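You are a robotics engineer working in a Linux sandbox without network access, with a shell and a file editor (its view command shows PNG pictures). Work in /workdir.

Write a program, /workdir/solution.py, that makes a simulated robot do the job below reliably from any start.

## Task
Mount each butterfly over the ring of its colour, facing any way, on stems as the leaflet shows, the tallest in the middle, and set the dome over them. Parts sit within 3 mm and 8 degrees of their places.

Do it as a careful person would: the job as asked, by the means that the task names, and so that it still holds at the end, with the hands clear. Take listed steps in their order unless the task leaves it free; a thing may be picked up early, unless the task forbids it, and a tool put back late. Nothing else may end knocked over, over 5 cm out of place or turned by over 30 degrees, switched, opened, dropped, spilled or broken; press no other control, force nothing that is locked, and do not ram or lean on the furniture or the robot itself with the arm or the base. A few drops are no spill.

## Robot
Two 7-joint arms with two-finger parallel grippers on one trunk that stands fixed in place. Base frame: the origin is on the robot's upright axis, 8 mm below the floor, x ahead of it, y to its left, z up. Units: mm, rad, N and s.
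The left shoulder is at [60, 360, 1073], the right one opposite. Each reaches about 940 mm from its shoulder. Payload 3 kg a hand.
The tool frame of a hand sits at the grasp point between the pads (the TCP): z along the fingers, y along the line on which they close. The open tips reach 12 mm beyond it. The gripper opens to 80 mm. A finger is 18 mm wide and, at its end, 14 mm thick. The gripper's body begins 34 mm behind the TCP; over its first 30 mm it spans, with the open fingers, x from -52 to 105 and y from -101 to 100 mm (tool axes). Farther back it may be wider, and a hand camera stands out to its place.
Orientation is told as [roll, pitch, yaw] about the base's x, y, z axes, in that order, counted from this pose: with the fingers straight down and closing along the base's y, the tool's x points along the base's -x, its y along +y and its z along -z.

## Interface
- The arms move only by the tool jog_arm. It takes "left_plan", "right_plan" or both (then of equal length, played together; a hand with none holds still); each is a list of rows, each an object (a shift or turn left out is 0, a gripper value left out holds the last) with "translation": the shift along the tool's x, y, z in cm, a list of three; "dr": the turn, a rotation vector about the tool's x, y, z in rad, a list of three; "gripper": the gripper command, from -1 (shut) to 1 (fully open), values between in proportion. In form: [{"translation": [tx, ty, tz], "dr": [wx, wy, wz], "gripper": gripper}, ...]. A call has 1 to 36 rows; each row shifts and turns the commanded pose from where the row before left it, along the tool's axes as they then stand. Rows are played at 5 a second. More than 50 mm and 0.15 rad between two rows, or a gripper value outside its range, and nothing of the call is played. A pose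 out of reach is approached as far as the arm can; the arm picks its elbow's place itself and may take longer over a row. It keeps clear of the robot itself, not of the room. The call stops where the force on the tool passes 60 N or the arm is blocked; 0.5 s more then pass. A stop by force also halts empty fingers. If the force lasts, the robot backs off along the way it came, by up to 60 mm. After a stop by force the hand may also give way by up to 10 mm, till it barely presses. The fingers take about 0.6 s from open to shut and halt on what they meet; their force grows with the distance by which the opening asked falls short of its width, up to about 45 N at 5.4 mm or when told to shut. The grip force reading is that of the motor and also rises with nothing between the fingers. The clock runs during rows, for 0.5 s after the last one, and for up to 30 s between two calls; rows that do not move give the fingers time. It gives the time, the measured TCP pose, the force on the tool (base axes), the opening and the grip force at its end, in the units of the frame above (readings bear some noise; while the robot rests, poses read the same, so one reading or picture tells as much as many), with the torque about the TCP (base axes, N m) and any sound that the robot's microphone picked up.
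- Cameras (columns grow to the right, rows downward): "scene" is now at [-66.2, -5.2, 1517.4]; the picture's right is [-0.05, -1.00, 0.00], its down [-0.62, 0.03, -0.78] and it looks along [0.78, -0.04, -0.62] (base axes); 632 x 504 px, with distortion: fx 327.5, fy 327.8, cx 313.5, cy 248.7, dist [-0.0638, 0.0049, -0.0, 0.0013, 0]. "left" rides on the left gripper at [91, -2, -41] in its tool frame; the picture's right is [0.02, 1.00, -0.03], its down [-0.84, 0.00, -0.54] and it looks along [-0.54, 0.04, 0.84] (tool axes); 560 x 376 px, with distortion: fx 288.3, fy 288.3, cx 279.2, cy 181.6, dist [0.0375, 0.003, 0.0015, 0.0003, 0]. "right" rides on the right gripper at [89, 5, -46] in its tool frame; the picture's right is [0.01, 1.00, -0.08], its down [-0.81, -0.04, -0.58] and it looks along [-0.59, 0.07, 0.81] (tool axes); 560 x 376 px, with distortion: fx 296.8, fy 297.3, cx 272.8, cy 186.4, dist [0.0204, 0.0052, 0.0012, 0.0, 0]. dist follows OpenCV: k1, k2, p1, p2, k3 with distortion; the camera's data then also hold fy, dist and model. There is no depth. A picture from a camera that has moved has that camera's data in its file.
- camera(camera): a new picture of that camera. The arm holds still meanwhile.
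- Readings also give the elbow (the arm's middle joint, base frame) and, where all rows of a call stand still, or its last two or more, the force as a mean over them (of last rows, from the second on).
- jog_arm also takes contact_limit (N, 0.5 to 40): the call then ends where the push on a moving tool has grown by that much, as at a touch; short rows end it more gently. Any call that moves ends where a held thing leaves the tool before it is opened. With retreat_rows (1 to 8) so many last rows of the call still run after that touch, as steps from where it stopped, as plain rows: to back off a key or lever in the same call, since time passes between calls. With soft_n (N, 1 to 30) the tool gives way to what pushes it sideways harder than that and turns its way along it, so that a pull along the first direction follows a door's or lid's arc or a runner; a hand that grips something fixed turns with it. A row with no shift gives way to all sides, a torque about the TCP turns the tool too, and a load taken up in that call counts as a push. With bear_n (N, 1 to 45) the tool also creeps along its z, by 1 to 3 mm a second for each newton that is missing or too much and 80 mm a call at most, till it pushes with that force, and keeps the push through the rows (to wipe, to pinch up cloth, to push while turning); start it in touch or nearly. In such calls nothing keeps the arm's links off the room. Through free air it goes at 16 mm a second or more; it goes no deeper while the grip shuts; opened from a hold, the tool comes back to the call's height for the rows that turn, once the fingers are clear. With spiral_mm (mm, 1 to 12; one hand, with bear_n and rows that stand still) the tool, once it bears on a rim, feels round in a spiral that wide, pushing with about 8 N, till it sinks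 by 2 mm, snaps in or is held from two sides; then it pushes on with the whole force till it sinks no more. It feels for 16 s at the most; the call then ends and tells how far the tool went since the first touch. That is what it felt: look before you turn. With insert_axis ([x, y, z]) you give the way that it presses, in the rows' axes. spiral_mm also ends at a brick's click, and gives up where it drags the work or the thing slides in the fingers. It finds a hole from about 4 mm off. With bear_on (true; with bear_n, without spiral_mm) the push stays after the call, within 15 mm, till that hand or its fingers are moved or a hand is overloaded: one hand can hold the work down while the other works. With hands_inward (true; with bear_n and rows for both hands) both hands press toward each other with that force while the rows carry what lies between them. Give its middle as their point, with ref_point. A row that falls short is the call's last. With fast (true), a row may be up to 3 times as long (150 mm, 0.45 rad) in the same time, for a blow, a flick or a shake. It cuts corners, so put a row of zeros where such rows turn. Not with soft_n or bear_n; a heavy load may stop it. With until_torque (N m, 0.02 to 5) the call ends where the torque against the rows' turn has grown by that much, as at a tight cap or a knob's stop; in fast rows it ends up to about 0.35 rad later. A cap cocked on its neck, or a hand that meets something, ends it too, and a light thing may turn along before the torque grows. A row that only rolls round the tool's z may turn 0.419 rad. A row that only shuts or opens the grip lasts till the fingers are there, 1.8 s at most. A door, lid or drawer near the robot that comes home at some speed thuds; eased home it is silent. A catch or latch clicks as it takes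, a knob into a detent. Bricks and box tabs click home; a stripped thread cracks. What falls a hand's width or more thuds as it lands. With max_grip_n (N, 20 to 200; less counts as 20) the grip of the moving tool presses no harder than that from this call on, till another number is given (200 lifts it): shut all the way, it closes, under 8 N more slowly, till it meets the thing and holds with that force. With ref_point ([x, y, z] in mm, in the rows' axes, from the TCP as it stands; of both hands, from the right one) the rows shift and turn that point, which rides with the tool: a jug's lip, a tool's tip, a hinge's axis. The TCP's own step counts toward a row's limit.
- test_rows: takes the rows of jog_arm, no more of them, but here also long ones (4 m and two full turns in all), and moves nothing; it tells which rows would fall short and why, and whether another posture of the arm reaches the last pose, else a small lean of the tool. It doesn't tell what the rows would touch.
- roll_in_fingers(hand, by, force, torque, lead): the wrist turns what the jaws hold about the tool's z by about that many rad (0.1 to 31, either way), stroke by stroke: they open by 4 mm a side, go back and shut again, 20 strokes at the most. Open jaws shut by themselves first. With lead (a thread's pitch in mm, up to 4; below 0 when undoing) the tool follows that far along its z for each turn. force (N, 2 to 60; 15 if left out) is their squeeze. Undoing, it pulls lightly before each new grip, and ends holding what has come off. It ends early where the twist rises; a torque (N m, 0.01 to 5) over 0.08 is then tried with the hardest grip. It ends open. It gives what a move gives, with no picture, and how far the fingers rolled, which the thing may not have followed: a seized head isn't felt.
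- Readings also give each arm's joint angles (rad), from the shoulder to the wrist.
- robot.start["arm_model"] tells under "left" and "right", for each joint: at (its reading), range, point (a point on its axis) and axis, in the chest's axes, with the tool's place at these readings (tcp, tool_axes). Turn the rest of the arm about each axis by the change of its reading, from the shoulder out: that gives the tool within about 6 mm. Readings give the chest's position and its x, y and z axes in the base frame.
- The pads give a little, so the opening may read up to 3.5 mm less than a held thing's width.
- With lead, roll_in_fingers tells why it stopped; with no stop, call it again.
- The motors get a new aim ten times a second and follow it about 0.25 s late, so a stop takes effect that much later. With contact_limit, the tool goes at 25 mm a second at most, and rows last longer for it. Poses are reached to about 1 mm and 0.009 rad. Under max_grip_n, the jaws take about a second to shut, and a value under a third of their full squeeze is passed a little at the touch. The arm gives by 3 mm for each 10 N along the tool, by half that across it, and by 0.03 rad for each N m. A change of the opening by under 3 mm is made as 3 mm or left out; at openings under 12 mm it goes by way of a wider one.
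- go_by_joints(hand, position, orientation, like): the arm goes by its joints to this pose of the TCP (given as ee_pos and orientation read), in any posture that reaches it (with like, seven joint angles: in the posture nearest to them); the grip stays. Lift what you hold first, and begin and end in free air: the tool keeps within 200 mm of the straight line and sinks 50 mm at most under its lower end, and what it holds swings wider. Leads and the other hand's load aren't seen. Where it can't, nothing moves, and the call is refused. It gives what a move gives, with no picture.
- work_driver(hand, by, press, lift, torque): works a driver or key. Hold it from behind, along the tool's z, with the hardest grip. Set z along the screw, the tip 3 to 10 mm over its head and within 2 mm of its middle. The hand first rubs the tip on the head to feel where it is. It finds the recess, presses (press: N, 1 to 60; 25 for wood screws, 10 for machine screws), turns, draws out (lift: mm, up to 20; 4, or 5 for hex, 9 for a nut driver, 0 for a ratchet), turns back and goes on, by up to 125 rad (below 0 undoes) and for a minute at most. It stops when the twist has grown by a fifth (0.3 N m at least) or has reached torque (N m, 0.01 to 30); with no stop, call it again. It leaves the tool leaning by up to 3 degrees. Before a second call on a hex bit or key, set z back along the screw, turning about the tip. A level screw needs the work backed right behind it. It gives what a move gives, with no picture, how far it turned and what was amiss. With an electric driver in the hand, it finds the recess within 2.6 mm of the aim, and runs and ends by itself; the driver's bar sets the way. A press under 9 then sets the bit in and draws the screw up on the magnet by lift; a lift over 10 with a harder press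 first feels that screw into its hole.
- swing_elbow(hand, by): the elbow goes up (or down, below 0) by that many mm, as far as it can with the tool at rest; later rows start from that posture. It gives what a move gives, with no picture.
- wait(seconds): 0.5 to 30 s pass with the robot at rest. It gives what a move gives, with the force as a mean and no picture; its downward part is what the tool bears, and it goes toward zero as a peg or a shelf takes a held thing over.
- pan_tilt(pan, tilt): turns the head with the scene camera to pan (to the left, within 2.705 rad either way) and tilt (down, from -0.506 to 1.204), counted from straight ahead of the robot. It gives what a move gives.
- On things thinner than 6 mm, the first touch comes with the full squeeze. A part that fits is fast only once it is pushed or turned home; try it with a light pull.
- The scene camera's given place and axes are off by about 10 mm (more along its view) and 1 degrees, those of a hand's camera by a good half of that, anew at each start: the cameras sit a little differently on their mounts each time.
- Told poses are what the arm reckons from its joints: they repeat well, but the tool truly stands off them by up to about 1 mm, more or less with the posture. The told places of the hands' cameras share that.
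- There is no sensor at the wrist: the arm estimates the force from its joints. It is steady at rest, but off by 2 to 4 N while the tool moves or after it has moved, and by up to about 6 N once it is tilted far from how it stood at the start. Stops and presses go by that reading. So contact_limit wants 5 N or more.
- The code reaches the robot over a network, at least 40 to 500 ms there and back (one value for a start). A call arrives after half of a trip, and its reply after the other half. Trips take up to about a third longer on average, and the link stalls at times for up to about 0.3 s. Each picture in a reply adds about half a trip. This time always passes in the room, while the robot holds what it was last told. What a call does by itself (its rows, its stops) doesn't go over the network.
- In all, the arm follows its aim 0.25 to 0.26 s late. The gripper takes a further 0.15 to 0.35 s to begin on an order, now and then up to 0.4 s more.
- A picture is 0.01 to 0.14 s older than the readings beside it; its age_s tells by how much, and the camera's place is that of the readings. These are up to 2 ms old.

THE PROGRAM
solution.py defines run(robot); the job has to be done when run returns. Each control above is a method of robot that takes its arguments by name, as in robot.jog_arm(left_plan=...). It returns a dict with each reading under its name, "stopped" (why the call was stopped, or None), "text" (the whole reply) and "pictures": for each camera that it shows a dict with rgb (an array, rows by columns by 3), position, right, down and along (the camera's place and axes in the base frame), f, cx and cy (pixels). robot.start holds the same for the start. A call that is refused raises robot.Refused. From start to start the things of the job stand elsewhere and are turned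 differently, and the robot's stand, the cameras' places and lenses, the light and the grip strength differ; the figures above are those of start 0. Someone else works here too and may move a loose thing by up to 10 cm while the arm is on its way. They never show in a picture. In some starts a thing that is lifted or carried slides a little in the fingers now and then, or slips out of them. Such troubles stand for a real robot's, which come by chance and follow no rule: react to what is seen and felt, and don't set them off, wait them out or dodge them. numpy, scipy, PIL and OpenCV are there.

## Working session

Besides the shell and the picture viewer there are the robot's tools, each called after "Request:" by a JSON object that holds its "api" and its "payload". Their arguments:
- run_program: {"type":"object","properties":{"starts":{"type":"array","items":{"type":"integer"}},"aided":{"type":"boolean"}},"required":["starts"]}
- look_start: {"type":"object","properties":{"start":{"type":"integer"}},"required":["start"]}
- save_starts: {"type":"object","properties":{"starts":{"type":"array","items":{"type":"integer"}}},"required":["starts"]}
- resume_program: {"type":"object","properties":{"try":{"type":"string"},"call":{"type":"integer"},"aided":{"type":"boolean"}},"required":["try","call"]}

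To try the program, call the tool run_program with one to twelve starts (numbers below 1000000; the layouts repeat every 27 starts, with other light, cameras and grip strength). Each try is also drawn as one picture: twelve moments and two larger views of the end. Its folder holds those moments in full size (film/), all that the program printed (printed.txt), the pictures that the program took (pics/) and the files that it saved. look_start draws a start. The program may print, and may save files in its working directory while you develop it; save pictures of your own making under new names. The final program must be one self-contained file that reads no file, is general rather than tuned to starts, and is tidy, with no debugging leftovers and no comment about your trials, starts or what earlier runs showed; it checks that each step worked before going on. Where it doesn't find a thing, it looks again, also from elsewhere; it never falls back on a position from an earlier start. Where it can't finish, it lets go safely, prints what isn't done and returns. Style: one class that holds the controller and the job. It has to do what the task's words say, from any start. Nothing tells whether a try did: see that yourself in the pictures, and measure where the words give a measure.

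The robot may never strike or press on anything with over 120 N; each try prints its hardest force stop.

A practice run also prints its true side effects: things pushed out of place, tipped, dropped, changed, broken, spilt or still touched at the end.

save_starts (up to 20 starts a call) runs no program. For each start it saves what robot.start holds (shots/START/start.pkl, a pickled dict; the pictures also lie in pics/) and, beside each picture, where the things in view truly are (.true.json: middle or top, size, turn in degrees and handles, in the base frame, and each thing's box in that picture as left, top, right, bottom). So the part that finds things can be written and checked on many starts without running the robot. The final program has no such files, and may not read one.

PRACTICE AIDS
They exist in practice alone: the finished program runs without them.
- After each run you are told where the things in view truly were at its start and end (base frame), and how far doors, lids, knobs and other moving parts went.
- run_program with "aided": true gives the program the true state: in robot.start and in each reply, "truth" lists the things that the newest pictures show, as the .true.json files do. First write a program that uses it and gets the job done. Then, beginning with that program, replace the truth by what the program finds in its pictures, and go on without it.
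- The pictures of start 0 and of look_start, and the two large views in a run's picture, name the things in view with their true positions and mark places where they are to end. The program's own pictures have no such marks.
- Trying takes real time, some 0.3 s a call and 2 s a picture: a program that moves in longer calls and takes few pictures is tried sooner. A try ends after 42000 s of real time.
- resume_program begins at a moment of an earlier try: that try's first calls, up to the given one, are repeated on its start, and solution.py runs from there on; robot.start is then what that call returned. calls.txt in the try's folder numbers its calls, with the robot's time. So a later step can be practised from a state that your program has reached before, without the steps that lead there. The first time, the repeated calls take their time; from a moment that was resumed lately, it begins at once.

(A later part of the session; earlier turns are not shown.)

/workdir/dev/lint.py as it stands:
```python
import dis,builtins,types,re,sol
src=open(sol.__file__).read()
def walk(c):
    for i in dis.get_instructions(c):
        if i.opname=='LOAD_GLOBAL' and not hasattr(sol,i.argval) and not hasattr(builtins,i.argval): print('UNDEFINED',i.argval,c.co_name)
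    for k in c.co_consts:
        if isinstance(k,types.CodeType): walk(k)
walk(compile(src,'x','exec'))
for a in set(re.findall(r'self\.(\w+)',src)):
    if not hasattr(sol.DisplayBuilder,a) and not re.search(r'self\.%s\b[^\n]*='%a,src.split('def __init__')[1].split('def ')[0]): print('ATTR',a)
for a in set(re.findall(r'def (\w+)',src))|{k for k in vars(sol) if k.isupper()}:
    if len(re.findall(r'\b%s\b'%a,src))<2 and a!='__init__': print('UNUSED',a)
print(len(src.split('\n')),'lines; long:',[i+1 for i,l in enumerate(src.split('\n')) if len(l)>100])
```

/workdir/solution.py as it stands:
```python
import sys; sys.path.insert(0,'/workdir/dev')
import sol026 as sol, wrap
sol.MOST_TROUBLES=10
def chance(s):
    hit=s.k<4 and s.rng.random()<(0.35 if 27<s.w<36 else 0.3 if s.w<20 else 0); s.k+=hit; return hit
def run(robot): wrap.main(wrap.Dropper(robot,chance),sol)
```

```bash
cd /workdir && ls && ls runs | tail -5 && wc -l src/*.py && cat mk.sh && cat src/a_head.py src/b_more.py
```

```text
dev
mk.sh
pics
runs
shots
solution.py
src
start0
tab.py
026_start170
026_start172
026_start174
026_start178
026_start180
  317 src/a_head.py
   78 src/b_more.py
  174 src/c_see.py
  175 src/d_find.py
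  178 src/e_plan.py
  121 src/f_move.py
  440 src/g_job.py
 1483 total
cd /workdir; cat src/*.py > dev/sol.py; python -m py_compile dev/sol.py || exit 1
if [ "$1" = final ]; then cp dev/sol.py solution.py; else cat > solution.py <<'F'
import sys; sys.path.insert(0,'/workdir/dev')
import sol, wrap
def run(robot): wrap.main(robot,sol)
F
fi
cd dev; python lint.py
"""Assemble the butterfly display: stems into the plinth, butterflies onto them, the dome on top.

Lengths are in mm and angles in rad. Poses are 4 x 4 matrices in the base frame. The kit's
measures are nominal; its true scale and every place are measured in the pictures.
"""
import colorsys
from contextlib import suppress
from itertools import product
from types import SimpleNamespace

import cv2
import numpy as np
from numpy.linalg import inv, norm
from scipy.ndimage import maximum_filter
from scipy.optimize import linear_sum_assignment
from scipy.spatial.distance import cdist
from scipy.spatial.transform import Rotation

UP = np.array([0.0, 0.0, 1.0])
HALF_TURN = np.diag([-1.0, -1.0, 1.0, 1.0])
HANDS = ("left", "right")

# The leaflet's plan, and the hue (degrees) of each colour but white.
STEM_OF_RING = {"blue": "tall", "green": "medium", "red": "medium", "purple": "medium",
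                "white": "short", "yellow": "short", "orange": "short"}
HUES = {"red": 5, "orange": 32, "yellow": 54, "green": 125, "blue": 222, "purple": 295}

# The kit. The plinth's origin is the middle of its felt, with x away from the label; a stem's
# is the shoulder that it sits on; a butterfly's is its foot, with y along its body; the dome's
# is the middle of its rim. Turned shapes are lists of (radius, bottom, top).
PLINTH_RADIUS, FELT_RADIUS, RING_RADIUS, DOME_STEP = 94, 76.3, 12.3, 7
RINGS = np.array([(0, 0, 0)] + [(49.8 * np.cos(a), 49.8 * np.sin(a), 0)
                                for a in np.radians(np.arange(30, 360, 60))])
# Level tops in the plinth's frame, lowest first: (x from, to, y from, to, z).
DESK, TRAY = (-145, 400, -900, 900, -33.3), (-110, 110, -419, 326, -21.7)
RACK, PEG_HEIGHT = (66, 91, -405, -124, -7.8), 8
STEM_LENGTHS = {"short": 16, "medium": 39, "tall": 62}
STEM_RADIUS, TENON, PIN = 5.75, 12, 9.5
TURNED = {kind: [(3.9, -TENON, 0), (STEM_RADIUS, 0, length), (2.5, length, length + PIN - 1)]
          for kind, length in STEM_LENGTHS.items()}
TURNED["dome"] = TURNED["knob"] = [(11.75, 116, 117), (11.75, 126, 139), (8.5, 143, 144)]
WINGS = [[(3.4, 1.7), (13.8, 0.7), (17.9, 5.2), (20.3, 11.5), (19.3, 14.8), (14.6, 14.5),
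          (8.2, 10.7), (3.5, 6.2)],
         [(2.9, -7), (5.6, -12.7), (10.2, -14.8), (14.5, -11.8), (15.7, -6.7), (13.1, -2.6),
          (2.9, -1.7)]]
WING_ROOT, WING_SLOPE, SOCKET = 14.9, 0.32, [(5.6, 0, 10.5)]
DOME_RADIUS, KNOB = 84, 132
LEAFLET_LEAN, LEAFLET_ASPECT = 0.47, 0.72
CLUTTER_FREE, CLUTTER_HEIGHT = (-400, 150, -490, 430), 35

# How to hold a part: its width, then the plays of each open finger and the heights, best first.
GRIPS = {"short": (11.5, (6, 3), (9, 14)), "medium": (11.5, (6, 3), (25, 35)),
         "tall": (11.5, (6, 3), (48, 58)), "butterfly": (32, (5,), (9, 15)),
         "dome": (23.5, (12,), (131,)), "wings": (46, (5,), (0,))}
# An awkward butterfly is set down at one of these turns, from which it tips to an easier one.
# For that it may also be held across its wings: at these points, with the jaws turned so far.
RIGHTINGS = [(0, 0, 0), (-0.25, 0, 0), (-0.8, 0, 0), (0, 1.7, 0), (0, -1.7, 0)]
WING_HOLDS = [((2.5, 1.3, 18), 2.07), ((-2.5, 1.3, 18), 1.07), ((0, 9, 20), 1.57)]
AIM_HEIGHTS = {**dict.fromkeys(GRIPS, 62), "dome": 116}
MARGINS, RELAY_COST, MOST_TROUBLES, MOST_MOVES = (2.5, -3), 4, 20, 70

# The robot. Boxes are (x from, to, |y| from, to, z from, to) in the tool's frame; the fingers'
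# count from the pads' faces and the camera's from its lens.
DOWNWARD = np.diag([-1.0, 1.0, -1.0, 1.0])
UPPER_ARM, FOREARM, FOREARM_KINK, REACH = 326.6, 392.8, 0.21, 711
WRIST_OFFSET, HAND_LENGTH = 88, 207
FINGER_BOXES = np.array([(-9, 9, 0, 14, -14, 12), (-10.5, 10.5, 0, 26, -34, -14)])
HAND_BOXES = np.array([(-21, 21, -102, 102, -80, -34), (-32, 32, -102, 102, -103, -80),
                       (-52, -21, -17, 17, -82, -44), (21, 80, -15, 15, -100, -64),
                       (-50, 50, -90, 90, -260, -103)])
CAMERA_BOX = np.array([(-18, 24, -28, 28, -42, 1)])
PAD_POINT = 7
PARKED = {"left": (300, 600, 1180), "right": (300, -600, 1180)}
READY = {"left": (620, 330, 1150), "right": (620, -330, 1150)}
ELBOW_UP = (0, 0.1, 0, 1.8, 0, 1.2, 0)

# Each hand's survey views: the place along the tray, and the heading, dip and distance to it.
STATIONS = {"left": [(0, 0.9, 1.3, 270), (270, 0.3, 0.9, 350), (200, -1.0, 1.0, 350),
                     (0, -1.5, 1.25, 290), (-150, -0.6, 0.7, 340)],
            "right": [(-60, 0.7, 0.75, 330), (-230, 1.5, 1.3, 290), (-230, 0.0, 0.7, 340),
                      (-410, 0.2, 0.95, 310), (-370, -1.0, 1.1, 300)]}

# How to look for a part, standing or fallen: heights over the ground, spots to try, leeway.
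SEARCHES = {("butterfly", False): ([25], 12, (4.5, 4.5, 0)),
            ("butterfly", True): ([12], 8, (7.5, 7.5, 0)),
            ("dome", False): ([122, 128, 134], 4, (6, 6, 0)),
            **{(kind, False): ([17, 23], 20, (4.5, 4.5, 0)) for kind in STEM_LENGTHS},
            **{(kind, True): ([6], 10, (length / 2 + 3, 3, 0))
               for kind, length in STEM_LENGTHS.items()}}
# The turns at which a fallen part rests. A butterfly's: on a side, leaning, on its head or back.
FALLS = {"butterfly": [(0.21, 0.99, 0), (0.21, -0.99, 0), (0, 0.4, 0), (0, -0.4, 0), (0.7, 0, 0),
                       (-0.72, 0.36, 0), (-0.72, -0.36, 0), (-1.57, 0, 0), (3.1, 0, 0)],
         **dict.fromkeys(STEM_LENGTHS, [(0, np.pi / 2 + lean, 0) for lean in (0, 0.35, -0.35)])}

# Kinds of edge: the picture's layer, and weights for samples inside, on and outside the edge,
# scaled so that a plain edge answers with 1 or more.
BRASS_EDGE, PAINT_EDGE, FELT_EDGE, BRASS_LINE = range(4)
EDGE_LAYER = np.array([0, 1, 2, 0])
EDGE_TAPS = np.array([(12, 0, -12), (3, 0, -3), (8, 0, -8), (-15, 30, -15)])
EDGE_GAPS = np.array([1, 1, 1, 2])


def frame(position=(0, 0, 0), turn=(0, 0, 0)):
    """The pose with this position and rotation vector."""
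    pose = np.eye(4)
    pose[:3, :3] = Rotation.from_rotvec(turn).as_matrix()
    pose[:3, 3] = position
    return pose


def transform(pose, points):
    return np.asarray(points, float) @ pose[:3, :3].T + pose[:3, 3]


def unit(vectors):
    return vectors / np.maximum(norm(vectors, axis=-1, keepdims=True), 1e-9)


def dot(first, second):
    return (first * second).sum(-1, keepdims=True)


def yaw_of(pose):
    return np.arctan2(pose[1, 0], pose[0, 0])


def raised(pose, height):
    return frame(height * UP) @ pose


def turned(pose):
    """A pose turned on its spot about the upright, in steps of 10 degrees."""
    return np.array([frame(pose[:3, 3], yaw * UP) @ frame(-pose[:3, 3]) @ pose
                     for yaw in np.radians(np.arange(0, 360, 10))])


def alike(kind, pose):
    """The poses of a part that are all one to the fingers."""
    standing_round = kind in TURNED and pose[2, 2] > 0.9
    return pose @ turned(np.eye(4)) if standing_round else np.array([pose, pose @ HALF_TURN])


def lattice(xs, ys, zs):
    """All points with these coordinates, as an array indexed by x, y and z."""
    return np.stack(np.meshgrid(xs, ys, zs, indexing="ij"), -1).astype(float)


def around(reach, step):
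    return step * np.arange(-round(reach / step), round(reach / step) + 1)


def camera_pose(picture):
    axes = np.column_stack([picture["right"], picture["down"], picture["along"]])
    return frame(picture["position"], Rotation.from_matrix(axes).as_rotvec())


def project(view, points):
    """The pixels at which a view shows these points."""
    local = (points - view.pose[:3, 3]) @ view.pose[:3, :3]
    depth = np.maximum(local[..., 2], 1.0)
    x, y = local[..., 0] / depth, local[..., 1] / depth
    k1, k2, p1, p2, k3 = view.dist
    r2 = np.minimum(x * x + y * y, 2.5)
    gain = 1 + r2 * (k1 + r2 * (k2 + r2 * k3)) + np.clip(2 * (p1 * y + p2 * x), -0.1, 0.1)
    return np.stack([x * gain + p2 * r2, y * gain + p1 * r2], -1) * view.focal + view.centre


def sample(image, pixels):
    """The image's values at these pixels; NaN outside of it."""
    flat = pixels.reshape(len(pixels), -1, 2).astype(np.float32)
    values = cv2.remap(image, flat, None, cv2.INTER_LINEAR, borderValue=(np.nan,) * 4)
    return values.reshape(pixels.shape[:-1] + image.shape[2:])


def edge_answer(view, pixels, normals, kinds, gap):
    """How strongly edges of the given kinds and normals show at the pixels (tries x edges x 2)."""
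    answer = 0
    for side, weight in zip((-gap, 0, gap), EDGE_TAPS[kinds].T):
        if weight.any():
            layers = sample(view.layers, pixels + side * EDGE_GAPS[kinds, None] * normals)
            answer = answer + weight * layers[:, np.arange(len(kinds)), EDGE_LAYER[kinds]]
    return answer


def bar_cue(view, layers, points, axis, radius):
    """How plainly a view shows a brass bar with this axis and radius at each point."""
    pixels = project(view, points)
    across = project(view, points + unit(np.cross(points - view.pose[:3, 3], axis))) - pixels
    steps = [sample(layers[..., 0], pixels + side * (radius - 2.75) * across)
             - sample(layers[..., 0], pixels + side * (radius + 2.75) * across) for side in (1, -1)]
    return np.clip(12 * np.minimum(*steps), 0, 1)


def wing_cue(view, layers, points, fallen):
    """How plainly a view shows a butterfly's dark veins or, if it is fallen, any edge at all."""
    shape, size = (cv2.MORPH_GRADIENT, 5) if fallen else (cv2.MORPH_BLACKHAT, 9)
    lines = cv2.morphologyEx(np.nan_to_num(view.layers[..., 1]), shape, np.ones((size, size)))
    return sample(np.clip(2 * lines - 0.2, 0, 1) + 0 * layers[..., 0], project(view, points))


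def pooled(views, cues, points):
    """The mean of the views' cues at the points; near views count most."""
    weights = [np.isfinite(cue) * np.minimum(400 / norm(points - view.pose[:3, 3], axis=-1), 1) ** 4
               for view, cue in zip(views, cues)]
    return np.nansum(np.multiply(weights, cues), axis=0) / (0.5 + np.sum(weights, axis=0))


def edges(points, along, outward, kind):
    """Rows of an outline: a point, the edge's direction, the way out of the shape, the kind."""
    return np.column_stack([*np.broadcast_arrays(points, along, outward),
                            np.full(len(points), kind)])


def compass(count, first=0.0):
    angles = first + np.arange(count) * 2 * np.pi / count
    return np.column_stack([np.cos(angles), np.sin(angles), np.zeros(count)])


def circle_edges(middle, radius, count, kind):
    outward = compass(count)
    return edges(middle + radius * outward, np.cross(UP, outward), outward, kind)


def turned_edges(sections, eye):
    """The silhouette of a turned brass shape, as seen from the eye."""
    rows = []
    for radius, bottom, top in sections:
        heights = np.linspace(bottom + 1, top - 1, int((top - bottom) / 2))[:, None]
        half = np.arccos(radius / max(np.hypot(*eye[:2]), radius))
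        for angle in np.arctan2(eye[1], eye[0]) + np.array([-half, half]):
            outward = compass(1, angle)
            rows.append(edges(radius * outward + heights * UP, UP, outward, BRASS_EDGE))
        rows += [circle_edges(z * UP, radius, int(4 * radius), BRASS_EDGE) for z in (bottom, top)]
    rows = np.vstack(rows)
    beside = rows[:, :3] + 0.3 * rows[:, 6:9]
    slant = (beside - eye)[:, :2] / ((beside - eye)[:, 2:] + 1e-9)
    nearest = beside[:, 2] - (beside[:, :2] * slant).sum(1) / (slant ** 2).sum(1)
    free = np.ones(len(rows), bool)
    for radius, bottom, top in sections:
        rise = np.clip(nearest, bottom, top) - beside[:, 2]
        free &= norm(beside[:, :2] + slant * rise[:, None], axis=1) > radius
    return rows[free]


def wing_edges():
    """The borders of a butterfly's four coloured fields."""
    rows = []
    for wing, side in product(WINGS, (1, -1)):
        corners = np.array([(side * x, y, WING_ROOT + WING_SLOPE * x) for x, y in wing])
        for start, end in zip(corners, corners[1:]):
            count = round(norm(end - start) / 2)
            points = start + (np.arange(count)[:, None] + 0.5) / count * (end - start)
            along = unit(end - start)
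            outward = side * np.cross(along, (-side * WING_SLOPE, 0, 1))
            rows.append(edges(points, along, outward, PAINT_EDGE))
    return np.vstack(rows)


PAINTED = {"butterfly": wing_edges(),
           "plinth": np.vstack([circle_edges(ring + 0.7 * UP, RING_RADIUS, 28, PAINT_EDGE)
                                for ring in RINGS]
                               + [circle_edges(0, FELT_RADIUS, 90, FELT_EDGE)])}
PAINTED["dome"] = PAINTED["rim"] = circle_edges(1.5 * UP, DOME_RADIUS, 120, BRASS_LINE)


def fallen_edges(eye):
    """The edges of a fallen butterfly's fields and socket that its wings leave in view."""
    rows = np.vstack([PAINTED["butterfly"], turned_edges(SOCKET, eye)])
    for side in (1, -1):
        points, normal = rows[:, :3], np.array([-side * WING_SLOPE, 0, 1])
        rays = unit(eye - points)
        reach = (WING_ROOT - points @ normal) / (rays @ normal + 1e-9)
        x, y, _ = (points + reach[:, None] * rays).T
        edge_on = (abs(reach) < 0.1) & (abs(rays @ normal) < 0.3)
        rows = rows[~edge_on & ((reach < 0.1) | (abs(side * x - 9) > 10) | (abs(y) > 15))]
    return rows


def plinth_colours(rgb):
    """Layers in which green felt, dark wood and bright rings differ under any light."""
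    red, green, blue = np.moveaxis(rgb, -1, 0)
    total = red + green + blue + 60
    return np.stack([np.clip(4 * (2 * green - red - blue) / total, -0.6, 1),
                     np.clip(4 * (green - red) / total, -0.6, 0.3),
                     0.8 * np.log(rgb.max(-1) + 30)], -1)


def match_plinth(view, xs, ys, zs):
    """The score and pose of the best match of a drawn plinth over a grid of places."""
    step = xs[1] - xs[0]
    patch = lattice(around(90, step), around(90, step), [0])[:, :, 0]
    radius, half = norm(patch, axis=-1), len(patch) // 2
    disc = (radius < 90).astype(np.float32)
    drawings = {}
    for yaw in np.radians(np.arange(-30, 30, 5)):
        ring = norm(patch[:, :, None] - transform(frame(turn=yaw * UP), RINGS), axis=-1).min(-1)
        rgb = np.full(patch.shape, (75, 40, 30), np.float32)
        rgb[radius < FELT_RADIUS] = (100, 135, 70)
        rgb[ring < RING_RADIUS] = (205, 190, 180)
        rgb[ring < 5] = (40, 30, 20)
        layers = plinth_colours(cv2.GaussianBlur(rgb, (0, 0), 0.7))
        layers = (layers - layers[disc > 0].mean(0)) * disc[..., None]
        drawings[yaw] = layers / norm(layers)
    best = (0, None)
    for z in zs:
        grid = lattice(xs, ys, [z])[:, :, 0]
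        seen = plinth_colours(np.nan_to_num(sample(view.rgb, project(view, grid)), nan=90))
        variance = (cv2.filter2D((seen ** 2).sum(-1), -1, disc)
                    - (cv2.filter2D(seen, -1, disc) ** 2).sum(-1) / disc.sum())
        spread = np.sqrt(np.maximum(variance, 0) + 0.05 * disc.sum())[half:-half, half:-half]
        for yaw, drawing in drawings.items():
            _, score, _, (column, row) = cv2.minMaxLoc(
                cv2.matchTemplate(seen, drawing, cv2.TM_CCORR) / spread)
            if score > best[0]:
                best = (score, frame(grid[row + half, column + half], yaw * UP))
    return best


def motion_rows(line, pivot):
    """How far each edge moves outward (px) with shifts along and turns about a pivot's axes."""
    slopes = line.slopes @ pivot[:3, :3]
    return np.column_stack([slopes, np.cross(transform(inv(pivot), line.points), slopes)])


def robust_step(rows, lines, state, freedom):
    """A least-squares step onto the measured edges that heeds no strays, and the agreeing share."""
    offsets = np.concatenate([line.offsets for line in lines])
    plain = np.concatenate([line.weights for line in lines])
    rows, pull = rows * freedom, state / np.maximum(freedom, 1e-9)
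    misses = offsets
    for width in (3, 1.5, 1, 0.7, 0.7):
        weighted = rows.T * (4 * plain / (1 + (misses / width) ** 2) ** 2)
        step = np.linalg.solve(weighted @ rows + np.eye(len(pull)), weighted @ offsets - pull)
        misses = offsets - rows @ step
    return step * freedom, plain[abs(misses) < 1].sum() / (len(plain) + 5)


def stem_balls(kind):
    return np.array([(0, 0, z, radius) for radius, bottom, top in TURNED[kind]
                     for z in np.linspace(bottom + 2, top - 1, int((top - bottom) / 4) + 1)])


def butterfly_balls():
    wings = [(side * x, y, WING_ROOT + WING_SLOPE * x - 1, 4) for side in (1, -1) for x, y in
             ((7, 3), (8, 9), (13, 12), (19, 13), (18, 7), (13, 3), (7, -4), (13, -5), (13, -11),
              (8, -12))]
    body = [(0, y, 17, 3.5) for y in around(13, 6.5)]
    return np.array(wings + body + [(0, 0, 5, 6.5), (0, 0, 10, 6.5)])


def dome_balls():
    hoops = [(81, z) for z in range(4, 80, 15)] + [(76, 90), (66, 101), (52, 108), (30, 113)]
    return np.array([(*(radius * way + z * UP), 5) for radius, z in hoops for way in compass(32)]
                    + [(0, 0, 132, 14)])


def leaflet_balls(right, left):
    """Spheres just behind the face of the leaflet that stands between two points."""
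    across, width = left - right, norm(left - right)
    foot = frame((left + right) / 2, np.arctan2(-across[0], across[1]) * UP)
    face = lattice([11], np.linspace(-1, 1, 32) * (width / 2 - 11),
                   np.arange(5, LEAFLET_ASPECT * width, 12))
    points = transform(foot @ frame(turn=(0, LEAFLET_LEAN, 0)), face.reshape(-1, 3))
    return np.column_stack([points, np.full(len(points), 14)])


BALLS = {"butterfly": butterfly_balls(), "dome": dome_balls(),
         **{kind: stem_balls(kind) for kind in STEM_LENGTHS}}


class DisplayBuilder:
    """Finds the kit, plans each grasp, and builds the display step by step."""

    def __init__(self, robot):
        self.robot = robot
        self.reading = robot.start
        self.mounts = {camera: np.zeros(6) for camera in (*HANDS, "scene")}
        self.scale = 1.0
        self.parts = []
        self.forgotten = []
        self.plinth = None
        self.leaflet = np.zeros((0, 4))
        self.pegs = np.zeros((0, 3))
        self.steps = []
        self.troubles = 0
        self.costs = {}
        self.margin = MARGINS[0]
        self.held = None
        self.working = None
        self.shoulders, self.lenses = {}, {}
        for hand in HANDS:
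            self.shoulders[hand] = np.add(robot.start["chest position"], np.dot(
                robot.start["arm_model"][hand]["point"][0], robot.start["chest axes"]))
            self.lenses[hand] = inv(self.tool(hand)) @ camera_pose(robot.start["pictures"][hand])
```

```bash
cd /workdir && cat src/f_move.py src/g_job.py
```

```text
    # ---- Moving -------------------------------------------------------------------------------

    def tool(self, hand):
        turn = Rotation.from_euler("xyz", self.reading[hand + "_orientation"]).as_rotvec()
        return frame(self.reading[hand + "_ee_pos"], turn) @ DOWNWARD

    def coordinates(self, hand, tool):
        """A tool's position, lean and yaw, the yaw counted within the wrist's range."""
        axis = np.cross(tool[:3, 2], UP)
        lean = unit(axis) * np.arctan2(norm(axis), -tool[2, 2])
        level = frame(turn=-lean) @ tool @ DOWNWARD
        away = tool[:3, 3] - self.shoulders[hand]
        middle = np.arctan2(away[1], away[0]) + (np.pi / 4 if hand == "right" else -np.pi / 4)
        yaw = middle + (yaw_of(level) - middle + np.pi) % (2 * np.pi) - np.pi
        return np.array([*tool[:3, 3], *lean, yaw])

    def between(self, hand, start, end, stride=45):
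        """Tool poses from after one up to another, no more than a row's length apart."""
        first, last = self.coordinates(hand, start), self.coordinates(hand, end)
        change = last - first
        count = 1 + int(max(norm(change[:3]) / stride, (norm(change[3:6]) + abs(change[6])) / 0.14))
        return [frame(at[:3], at[3:6]) @ frame(turn=at[6] * UP) @ DOWNWARD
                for at in np.linspace(first, last, count + 1)[1:]]

    def play(self, hand, poses, opening=None, rest=0, **options):
        """Lead the tool through these poses; tell whether it got there without a stop."""
        steps = [inv(before) @ after for before, after in zip([self.tool(hand), *poses], poses)]
        rows = [{"translation": (step[:3, 3] / 10).tolist(),
                 "dr": Rotation.from_matrix(step[:3, :3]).as_rotvec().tolist()}
                for step in steps + [np.eye(4)] * rest]
        if opening is not None:
            rows[0]["gripper"] = float(np.clip(opening / 40 - 1, -1, 1))
        for first in range(0, len(rows), 36):
            self.reading = self.robot.jog_arm(**{hand + "_plan": rows[first:first + 36]}, **options)
            if self.reading["stopped"]:
                return False
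        return True

    def go(self, hand, *tools, stride=45, **options):
        """Move by way of these poses, through free air."""
        poses = [pose for start, end in zip([self.tool(hand), *tools], tools)
                 for pose in self.between(hand, start, end, stride)]
        arrived = self.play(hand, poses, **options)
        self.check_hold()
        if not arrived:
            raise RuntimeError(f"the {hand} arm was stopped: {self.reading['stopped']}")

    def descend(self, hand, goal, stride, force):
        """Come straight down to a pose, from close above it, but stop at a touch."""
        tool = self.tool(hand)
        above = raised(goal, tool[2, 3] - goal[2, 3])
        self.play(hand, self.between(hand, tool, above) + self.between(hand, above, goal, stride),
                  contact_limit=force)
        self.check_hold()

    def check_hold(self):
        if self.held and self.reading[self.held.hand + "_width"] < 3:
            part, self.held = self.held.part, None
            self.forget(part)
            raise RuntimeError(f"the {part.kind} part left the fingers")

    def overhead(self, hand, tool, height):
        """The pose at a height over a tool pose, drawn in as far as the arm's reach asks."""
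        tool = raised(tool, max(height - tool[2, 3], 0))
        inward = unit((self.shoulders[hand] - tool[:3, 3]) * (1, 1, 0))
        return frame(inward * max(-1.1 * self.posture(hand, tool)[0], 0)) @ tool

    def is_free(self, hand, tool, margin):
        """Whether the hand, and what it holds, keeps this margin at a pose."""
        load = self.held.part if self.held else None
        obstacles = self.obstacles(load)
        gap = self.clearance(hand, tool, self.reading[hand + "_width"], obstacles)
        if load:
            balls = self.balls(SimpleNamespace(kind=load.kind, pose=tool @ self.held.pose))
            gaps = cdist(balls[:, :3], obstacles[:, :3]) - balls[:, 3:] - obstacles[:, 3]
            gap = gaps.min(initial=gap)
        return gap > margin

    def travel(self, hand, goal, opening=None):
        """Go up, across at the lowest safe height, and down to a pose."""
        start = self.tool(hand)
        hanging = norm(self.held.pose[:3, 3]) + TENON if self.held else 15
        safe = self.plinth.pose[2, 3] + (150 if "dome" in self.missing() else 70) + hanging
        lowest = max(safe, min(start[2, 3], goal[2, 3]))
        for height in lowest + np.arange(0, 260, 20):
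            corners = [self.overhead(hand, pose, height) for pose in (start, goal)]
            if all(self.is_free(hand, pose, 15) for pose in self.between(hand, *corners, 20)):
                break
        self.go(hand, *corners, goal, opening=opening, rest=1)

    def work_with(self, hand):
        """Give the work to an empty hand, with its elbow up; the other goes out of the way."""
        if self.working not in (None, hand):
            self.travel(self.working, frame(PARKED[self.working]) @ DOWNWARD)
        fresh, self.working = hand != self.working, hand
        if hand and (fresh or abs(self.reading[hand + "_joint angles"][2]) > 1.3):
            if not fresh:
                self.travel(hand, frame(READY[hand]) @ DOWNWARD)
            with suppress(self.robot.Refused):
                self.reading = self.robot.go_by_joints(hand=hand, position=list(READY[hand]),
                                                       orientation=[0, 0, 0], like=list(ELBOW_UP))

    def look(self, hand, target, heading, dip, distance, lowest=160):
        """A picture of a place from about the given direction; None if the arm can't get there."""
        lens, tries = self.lenses[hand], []
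        for veer, sink, back, squint in product(around(1.2, 0.2), np.arange(0, 0.7, 0.15),
                                                (0, 0.15, 0.3, 0.5), (0, 0.2)):
            aim = frame(target, (heading + veer) * UP) @ frame(turn=(0, dip - sink, 0))
            eye = transform(aim, (-distance * (1 + back), 0, 0))
            tilt = dip - sink - squint - np.arcsin(lens[2, 2])
            tool = (frame(eye, (heading + veer) * UP) @ frame(turn=(0, tilt, 0)) @ DOWNWARD
                    @ frame(-lens[:3, 3]))
            if min(tool[2, 3], eye[2]) > self.plinth.pose[2, 3] + lowest:
                tries.append((abs(veer) + 2 * sink + 2 * back + 2 * squint, tool))
        for _, tool in sorted(tries, key=lambda pair: pair[0]):
            if np.isfinite(self.effort(hand, tool)) and self.is_free(hand, tool, 20):
                self.work_with(hand)
                self.travel(hand, tool, opening=80)
                return self.photograph(hand)
        return None

    # ---- The survey ---------------------------------------------------------------------------

    def nearest_hands(self, point):
        return sorted(HANDS, key=lambda hand: norm(point - self.shoulders[hand]))

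    def find_plinth(self):
        """Find the plinth from the head, then from the nearer hand; give that hand's view."""
        for gaze in (None, (0, 0.7), (0.5, 0.7), (-0.5, 0.7)):
            self.work_with(None)
            if gaze:
                self.reading = self.robot.pan_tilt(pan=gaze[0], tilt=gaze[1])
            score, pose = match_plinth(self.photograph("scene"), np.arange(300, 1200, 3),
                                       np.arange(-800, 800, 3), np.arange(700, 1001, 25))
            if score < 0.42:
                continue
            self.plinth = SimpleNamespace(kind="plinth", pose=pose)
            x, y, z = middle = pose[:3, 3]
            view = self.look(self.nearest_hands(middle)[0], middle, self.heading(), 0.9, 380, 220)
            if not view:
                continue
            score, pose = match_plinth(view, x + around(220, 2), y + around(200, 2),
                                       z + around(90, 15))
            if score > 0.45:
                self.plinth.pose = pose
                if self.fit(self.plinth, [view], (20, 20, 20, 0, 0, 0.2)) > 0.4:
                    return view
        raise RuntimeError("the plinth is not to be seen")

    def measure_plinth(self, views):
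        """See where the plinth now is, if the views show enough of it; give how far it moved."""
        plinth = SimpleNamespace(**vars(self.plinth))
        views = sorted(views, key=lambda view: -self.outline(plinth, view).count)[:3]
        if not views or self.outline(plinth, views[0]).count < 60:
            return 0
        if self.slide(plinth, views, lattice(around(5, 1), around(5, 1), [0])) < 0:
            poses = [self.plinth.pose @ frame(turn=yaw * UP) for yaw in around(0.3, 0.06)]
            self.choose(plinth, views[:1], poses, lattice(around(110, 3), around(110, 3), [0]))
        if self.fit(plinth, views, (3, 3, 1.5, 0, 0, 0.004)) < 0.55:
            raise RuntimeError("the plinth isn't where it was seen")
        for part in self.parts:
            if self.over(TRAY, part.pose[:3, 3]):
                part.pose = plinth.pose @ inv(self.plinth.pose) @ part.pose
        moved, self.plinth = norm((plinth.pose - self.plinth.pose)[:3, 3]), plinth
        return moved

    def tour(self, hand):
        """A hand's views from its stations along the tray."""
        for y, heading, dip, distance in STATIONS[hand]:
            view = self.look(hand, self.on_kit((0, y, 0)), self.heading() + heading, dip, distance)
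            if view:
                yield view

    def heading(self):
        """The way across the tray; each trouble varies it, so that no search is a repeat."""
        return yaw_of(self.plinth.pose) + 0.4 * np.sin(2 * self.troubles)

    def missing(self):
        """The kinds of the parts whose places aren't known."""
        kinds = [*STEM_OF_RING.values(), *["butterfly"] * len(RINGS), "dome"]
        for part in self.parts:
            kinds.remove(part.kind)
        return kinds

    def forget(self, part):
        self.parts = [other for other in self.parts if other is not part]
        self.forgotten.append((part.kind, self.middle(part)))

    def review(self, views, least=28):
        """Forget the parts that the views should show but don't, and find the missing ones."""
        self.measure_plinth(views)
        shifts = lattice(around(3, 1), around(3, 1), [0]).reshape(-1, 3)
        for part in self.parts:
            near = self.views_of(self.middle(part), views, 3)
            if len(near) > 1 and self.likeness([part], near, shifts).max() < -15:
                self.forget(part)
        for family in (["butterfly"], ["dome"], STEM_LENGTHS):
            kinds = [kind for kind in family if kind in self.missing()]
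            if kinds and len(views) > 1:
                self.detect(kinds, views, least)
        self.name_butterflies(views)

    def name_butterflies(self, views):
        unnamed = [part for part in self.parts if part.kind == "butterfly" and not part.colour]
        if unnamed:
            names = sorted(set(STEM_OF_RING) - {part.colour for part in self.parts})
            fields = PAINTED["butterfly"][:, :3] - 2 * PAINTED["butterfly"][:, 6:9]
            patches = [transform(part.pose, self.scale * fields) for part in unnamed]
            for part, name in zip(unnamed, self.name_colours(patches, views, names)):
                part.colour = name

    def name_colours(self, patches, views, names):
        """Share out colour names among patches of points, by their hue and saturation."""
        tints = []
        for patch in patches:
            seen = [sample(view.rgb, project(view, patch))
                    for view in self.views_of(patch.mean(0), views, 3)]
            hue, saturation, _ = colorsys.rgb_to_hsv(*np.nanmedian(np.vstack(seen), axis=0))
            tints.append(saturation * np.exp(2j * np.pi * hue))
        known = [0.7 * np.exp(1j * np.radians(HUES[name])) if name in HUES else 0 for name in names]
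        _, chosen = linear_sum_assignment(abs(np.subtract.outer(tints, known)) ** 2)
        return [names[index] for index in chosen]

    def survey(self):
        """Look the kit over with both hands, calibrating on the plinth and the butterflies."""
        views = [self.find_plinth()]
        self.parts = []
        self.calibrate([self.plinth], views)
        self.find_leaflet(views)
        for hand in self.nearest_hands(self.plinth.pose[:3, 3]):
            marks = [self.plinth] + self.parts
            for view in self.tour(hand):
                if self.align(view, marks):
                    self.calibrate(marks, [old for old in views if old.shift.any()] + [view])
                views.append(view)
            for view in views:
                self.place_camera(view)
            self.detect(["butterfly"], views, attitudes=[False])
        marks = [self.plinth] + self.parts
        aligned = [view for view in views if view.shift.any() or self.align(view, marks)]
        self.calibrate(marks, aligned)
        self.find_leaflet(views)
        self.pegs = self.in_kit([mark.pose[:3, 3] for mark in marks])[1:]
        self.review(views)
        patches = [self.on_kit(ring + 9.5 * compass(16)) for ring in RINGS]
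        self.steps = self.list_steps(self.name_colours(patches, views, sorted(STEM_OF_RING)))

    def inspect(self, place):
        """Review what is round a place and, if a part is still missing, the whole tray."""
        target, views = np.append(place[:2], self.ground(place)), []
        for heading, dip in ((0.7, 1.0), (-0.7, 1.0), (0.0, 0.7), (1.5, 1.3)):
            view = self.look(self.nearest_hands(target)[0], target, self.heading() + heading, dip,
                             290)
            views += [view] if view else []
            if len(views) == 2 and not self.missing():
                break
        self.review(views, least=60)
        if self.missing():
            hands = sorted(HANDS, key=lambda hand: hand != self.working)
            self.review(views + [view for hand in hands for view in self.tour(hand)])

    # ---- Handling parts -----------------------------------------------------------------------

    def close_in(self, part, move):
        """Measure a part from beside and from above its grasp, and give the pose to take it at."""
        hand, grasp = move.hand, inv(part.pose) @ move.pick
        aside = [raised(move.pick, height) @ frame((0, side, 0))
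                 for height, side in product((75, 110), (55, -55, 30, -30))]
        aside = [tool for tool in aside
                 if np.isfinite(self.effort(hand, tool)) and self.is_free(hand, tool, 12)]
        self.work_with(hand)
        self.travel(hand, (aside + [raised(move.pick, 75)])[0], opening=move.opening)
        views, shifts = [self.photograph(hand)], lattice(around(5, 1), around(5, 1), [0])
        if self.likeness([part], views, shifts.reshape(-1, 3)).max() > -8:
            hover = raised(move.pick, 35)
            self.go(hand, self.overhead(hand, hover, self.tool(hand)[2, 3]), hover, rest=1)
            views.append(self.photograph(hand))
            self.slide(part, views, shifts)
            if (self.settle(part, views) > 0.3 and self.likeness([part], views)[0] > 15
                    and self.likeness([part], views[1:])[0] > -8):
                return part.pose @ grasp
        self.forget(part)
        raise RuntimeError(f"the {part.kind} part isn't where it was seen")

    def take(self, part, move):
        """Grasp a part, and note how it sits in the fingers."""
        hand, pick = move.hand, self.close_in(part, move)
        if Rotation.from_matrix((inv(pick) @ move.pick)[:3, :3]).magnitude() > 0.4:
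            raise RuntimeError(f"the {part.kind} part is turned otherwise than it seemed")
        self.descend(hand, pick, 5, 10)
        miss = inv(self.tool(hand)) @ pick
        if norm(miss[:3, 3]) > 6:
            raise RuntimeError(f"the fingers can't get down to the {part.kind} part")
        if part.pose[2, 2] < 0.4 and pick[2, 3] < self.ground(self.middle(part)) + 18:
            self.descend(hand, raised(pick, -5), 1, 5)
        self.play(hand, [], opening=0, rest=1, max_grip_n=45 if part.kind == "dome" else 25)
        if abs(self.reading[hand + "_width"] + 1 - self.scale * GRIPS[move.hold][0]) > 3:
            self.play(hand, [], opening=move.opening, rest=1)
            self.forget(part)
            raise RuntimeError(f"the fingers didn't close on the {part.kind} part")
        # The jaws centre and square the part, so only a miss within the pads' plane remains.
        miss = inv(self.tool(hand)) @ pick
        miss = frame(miss[:3, 3] * (1, 0, 1), (0, np.arctan2(miss[0, 2], miss[2, 2]), 0))
        self.held = SimpleNamespace(hand=hand, part=part, hold=move.hold, origin=part.pose,
                                    pose=miss @ inv(pick) @ part.pose)

    def carried(self):
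        return self.tool(self.held.hand) @ self.held.pose

    def measure_held(self, view):
        """See how the part now sits in the fingers."""
        part, tool = self.held.part, self.tool(self.held.hand)
        part.pose = self.carried()
        pads = tool @ frame(PAD_POINT * UP)
        shifts = np.append(0, np.arange(-20, 6, 0.5))[:, None] * UP
        scores = self.likeness([part], [view], shifts)
        if scores.max() > max(scores[0], 0) + 6:
            part.pose = frame(shifts[scores.argmax()]) @ part.pose
        swing = 0.05 if part.kind == "dome" else 0.004
        if self.fit(part, [view], (0.2, 0.7, 0.2, 0.005, swing, 0), pads) > 0.3:
            self.held.pose = inv(tool) @ part.pose

    def bring(self, goal, height):
        """The tool pose that has the held part level with a goal, and so far above it."""
        part = self.carried()
        pose = frame(goal[:3, 3] + height * UP, np.cross(part[:3, 2], goal[:3, 2]))
        return pose @ frame(-part[:3, 3]) @ self.tool(self.held.hand)

    def lower(self, goal):
        """Ease the held part down toward a goal; give how far above it the part comes to rest."""
        hand = self.held.hand
        self.go(hand, self.bring(goal, 22), stride=15)
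        way = goal[:3, 3] - self.carried()[:3, 3]
        if norm(way[:2]) > 5:
            raise RuntimeError(f"the {hand} arm doesn't get there")
        self.descend(hand, frame(way - 9 * UP) @ self.tool(hand), 2.2, 7)
        return self.carried()[2, 3] - goal[2, 3]

    def release(self):
        """Open the fingers as far as there is room, and lift them off the part."""
        hand, part, tool = self.held.hand, self.held.part, self.tool(self.held.hand)
        width, plays, _ = GRIPS[self.held.hold]
        part.pose, self.held = self.carried(), None
        obstacles = self.obstacles(part)
        for opening in self.scale * width + np.array([24, 18, 12, 9, plays[0]]):
            if all(self.clearance(hand, raised(tool, height), opening, obstacles) > 4
                   for height in (0, 15, 30, 45)):
                break
        self.play(hand, [], opening=opening, rest=1)
        self.go(hand, raised(self.tool(hand), 45), stride=15, rest=1)

    def carry(self, goal, height):
        self.travel(self.held.hand, raised(goal @ inv(self.held.pose), height))

    def set_down(self, goal):
        """Put the held part down on the tray; an early touch is tried once more."""
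        hand, part = self.held.hand, self.held.part
        self.carry(goal, 50)
        if self.lower(goal) > 2:
            self.descend(hand, raised(self.tool(hand), -25), 2.2, 7)
        self.release()
        part.pose = frame((part.pose - goal)[:3, 3] * (1, 1, 0)) @ goal

    def take_aim(self, job):
        """From above a job's place, measure the held part and the plinth."""
        hand = self.held.hand
        self.go(hand, self.bring(self.goal(job), AIM_HEIGHTS[job.kind]), stride=15, rest=1)
        for closer in range(1 + (job.kind == "dome")):
            if closer:
                self.descend(hand, self.bring(self.goal(job), 24), 5, 10)
            view = self.photograph(hand)
            self.measure_held(view)
            if self.measure_plinth([view]) > 8:
                raise RuntimeError("the plinth has been moved")

    def seat(self, job):
        """Put the held part home. If it is blocked, aim anew and feel round for where it sinks."""
        centre, beside = np.zeros((1, 3)), (4, 0, 0)
        for offsets in (centre, np.vstack([centre, beside, centre, 1.8 * compass(6)]),
                        3.5 * compass(10)):
            self.take_aim(job)
            highest = 0
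            for offset in offsets:
                height = self.lower(frame(offset) @ self.goal(job))
                if -6 < height < max(4, highest - 6):
                    return
                highest = max(highest, height)
                self.go(self.held.hand, raised(self.tool(self.held.hand), 24 - height), stride=15)
        raise RuntimeError(f"the {job.name} doesn't go home")

    def mount(self, goal, job):
        """Carry the held part to its seat, put it home, and see that it sits there."""
        hand, part = self.held.hand, self.held.part
        self.carry(goal, AIM_HEIGHTS[job.kind])
        self.seat(job)
        self.release()
        part.pose = frame(self.on_kit(job.place), yaw_of(part.pose) * UP)
        view = self.photograph(hand)
        self.measure_plinth([view])
        shifts = [lattice(around(1, 1), around(1, 1), zs) for zs in (around(2, 1), (7, 9, 11))]
        home, high = (self.likeness([part], [view], grid.reshape(-1, 3)).max() for grid in shifts)
        if home < max(high - 5, 0):
            raise RuntimeError(f"the {job.name} isn't plainly seen in its place")

    # ---- The job ------------------------------------------------------------------------------

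    def goal(self, job):
        return frame(self.on_kit(job.place))

    @staticmethod
    def suits(part, job):
        return (part.kind, part.colour) == (job.kind, job.colour)

    def fills(self, part, job):
        return (self.suits(part, job) and part.pose[2, 2] > 0.99
                and norm(part.pose[:3, 3] - self.on_kit(job.place)) < 5)

    def open_jobs(self):
        return [job for step in self.steps for job in step
                if not any(self.fills(part, job) for part in self.parts)]

    def is_walled_in(self, job, earlier):
        """Whether no hand can safely get at a job's place once the earlier jobs are done."""
        walls = [self.balls(SimpleNamespace(kind=other.kind, pose=self.goal(other)))
                 for other in earlier]
        poses = turned(self.goal(job))
        return not self.plan(job.kind, poses, poses, np.vstack([self.obstacles(), *walls]), 7)

    def list_steps(self, colours):
        """The leaflet's steps, each a list of jobs: far rings first, low butterflies first."""
        stems, butterflies = ({kind: [] for kind in STEM_LENGTHS} for _ in range(2))
        for ring, colour in sorted(zip(RINGS, colours), key=lambda pair: -pair[0][0]):
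            kind = STEM_OF_RING[colour]
            stems[kind].append(SimpleNamespace(kind=kind, colour=None, place=ring,
                                               name=f"{kind} stem of the {colour} ring"))
            butterflies[kind].append(SimpleNamespace(kind="butterfly", colour=colour,
                                                     place=ring + STEM_LENGTHS[kind] * UP,
                                                     name=f"{colour} butterfly"))
        dome = SimpleNamespace(kind="dome", colour=None, place=-DOME_STEP * UP, name="dome")
        long_stems, early, late = stems["medium"] + stems["tall"], [], []
        for job in stems["short"]:
            (early if self.is_walled_in(job, long_stems) else late).append(job)
        return [early, long_stems, late, *butterflies.values(), [dome]]

    def loose_parts(self, job):
        """The parts that suit a job and aren't mounted yet."""
        return [part for part in self.parts if self.suits(part, job)
                and not any(self.fills(part, other) for step in self.steps for other in step)]

    def next_move(self, jobs, margin):
        """The best move toward one of these jobs, or None. A move to a relay has no job."""
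        best, bound, self.costs, self.margin = None, np.inf, {}, margin
        for relay, job in product((False, True), jobs):
            if bound < (RELAY_COST + 2 if relay else 3):
                break
            goals = turned(self.goal(job))
            seats = [part for part in self.parts if job.kind == "butterfly"
                     and norm(part.pose[:2, 3] - goals[0][:2, 3]) < 5]
            for part in self.loose_parts(job):
                starts, obstacles = alike(part.kind, part.pose), self.obstacles(part, *seats)
                move = (self.plan_relay(part, goals, obstacles, bound) if relay else
                        self.plan(part.kind, starts, goals, obstacles, bound))
                if move:
                    move.part, move.job = part, None if relay else job
                    best, bound = move, move.cost
        return best

    def easing_move(self, jobs):
        """A move that puts aside an awkward part for these jobs or one in its way, or None."""
        wanted = [self.middle(part) for job in jobs for part in self.loose_parts(job)]
        others = [part for job in self.open_jobs() if job.kind != "dome"
                  for part in self.loose_parts(job)]
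        gaps = [min((norm(self.middle(part) - at) for at in wanted), default=99) for part in others]
        for index in np.argsort(gaps):
            move = gaps[index] < 65 and self.plan_aside(others[index])
            if move:
                self.troubles += 1
                return move
        return None

    def advance(self):
        """Make one move in the first unfinished step."""
        names = [job.name for job in self.open_jobs()]
        step = next(step for step in self.steps if any(job.name in names for job in step))
        if names == ["dome"]:
            self.inspect(self.plinth.pose[:3, 3])
            if len(self.open_jobs()) != 1:
                return
        jobs = [job for job in step if job.name in names]
        move = (self.next_move(jobs, MARGINS[0]) or self.next_move(jobs, MARGINS[1])
                or self.easing_move(jobs))
        if not move:
            why = "can't be reached" if self.loose_parts(jobs[0]) else "isn't found"
            for part in self.loose_parts(jobs[0]):
                self.forget(part)
            raise RuntimeError(f"the {jobs[0].name} {why}")
        goal = move.motion @ move.part.pose
        self.take(move.part, move)
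        if move.job:
            self.mount(goal, move.job)
        else:
            self.set_down(goal)

    def let_go(self):
        """Stand the held part on a free spot of the tray."""
        hand, part = self.held.hand, self.held.part
        poses = np.array([pose for rest in self.rests(part, np.eye(4))
                          for pose in alike(part.kind, rest)] + [self.held.origin])
        place = self.best_tool(hand, poses @ inv(self.held.pose), self.reading[hand + "_width"] + 8,
                               self.obstacles(part), np.inf, picking=False)
        self.set_down(poses[place.index if place else -1])

    def recover(self):
        """After a trouble, free the hand and look again."""
        if self.held:
            self.let_go()
        if self.working:
            self.inspect(self.tool(self.working)[:3, 3])

    def withdraw(self):
        """Put down what may still be held, and take the hands out of the way."""
        with suppress(RuntimeError, self.robot.Refused):
            if self.held:
                self.let_go()
        with suppress(RuntimeError, self.robot.Refused):
            if self.held:
                drop = self.carried()[2, 3] - self.on_kit((0, 0, DESK[4]))[2]
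                self.descend(self.held.hand, raised(self.tool(self.held.hand), -drop), 4, 7)
                self.release()
        with suppress(RuntimeError, self.robot.Refused):
            self.work_with(None)

    def run(self):
        """Build the display, and print what isn't done."""
        for hand in sorted(HANDS, key=lambda hand: -abs(self.tool(hand)[1, 3])):
            self.play(hand, self.between(hand, self.tool(hand), frame(PARKED[hand]) @ DOWNWARD))
        troubled = False
        for _ in range(MOST_MOVES):
            try:
                if not self.steps:
                    self.survey()
                    troubled = bool(self.missing())
                elif troubled:
                    self.recover()
                    troubled = False
                elif self.open_jobs():
                    self.advance()
                else:
                    break
            except (RuntimeError, self.robot.Refused) as trouble:
                print(f"Trouble: {trouble}")
                troubled, self.troubles = True, self.troubles + 1
            if self.troubles > MOST_TROUBLES:
                break
        self.withdraw()
        left_over = [job.name for job in self.open_jobs()] if self.steps else ["all of it"]
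        print(f"Not done: {', '.join(left_over)}" if left_over else "The display is complete.")


def run(robot):
    DisplayBuilder(robot).run()
```

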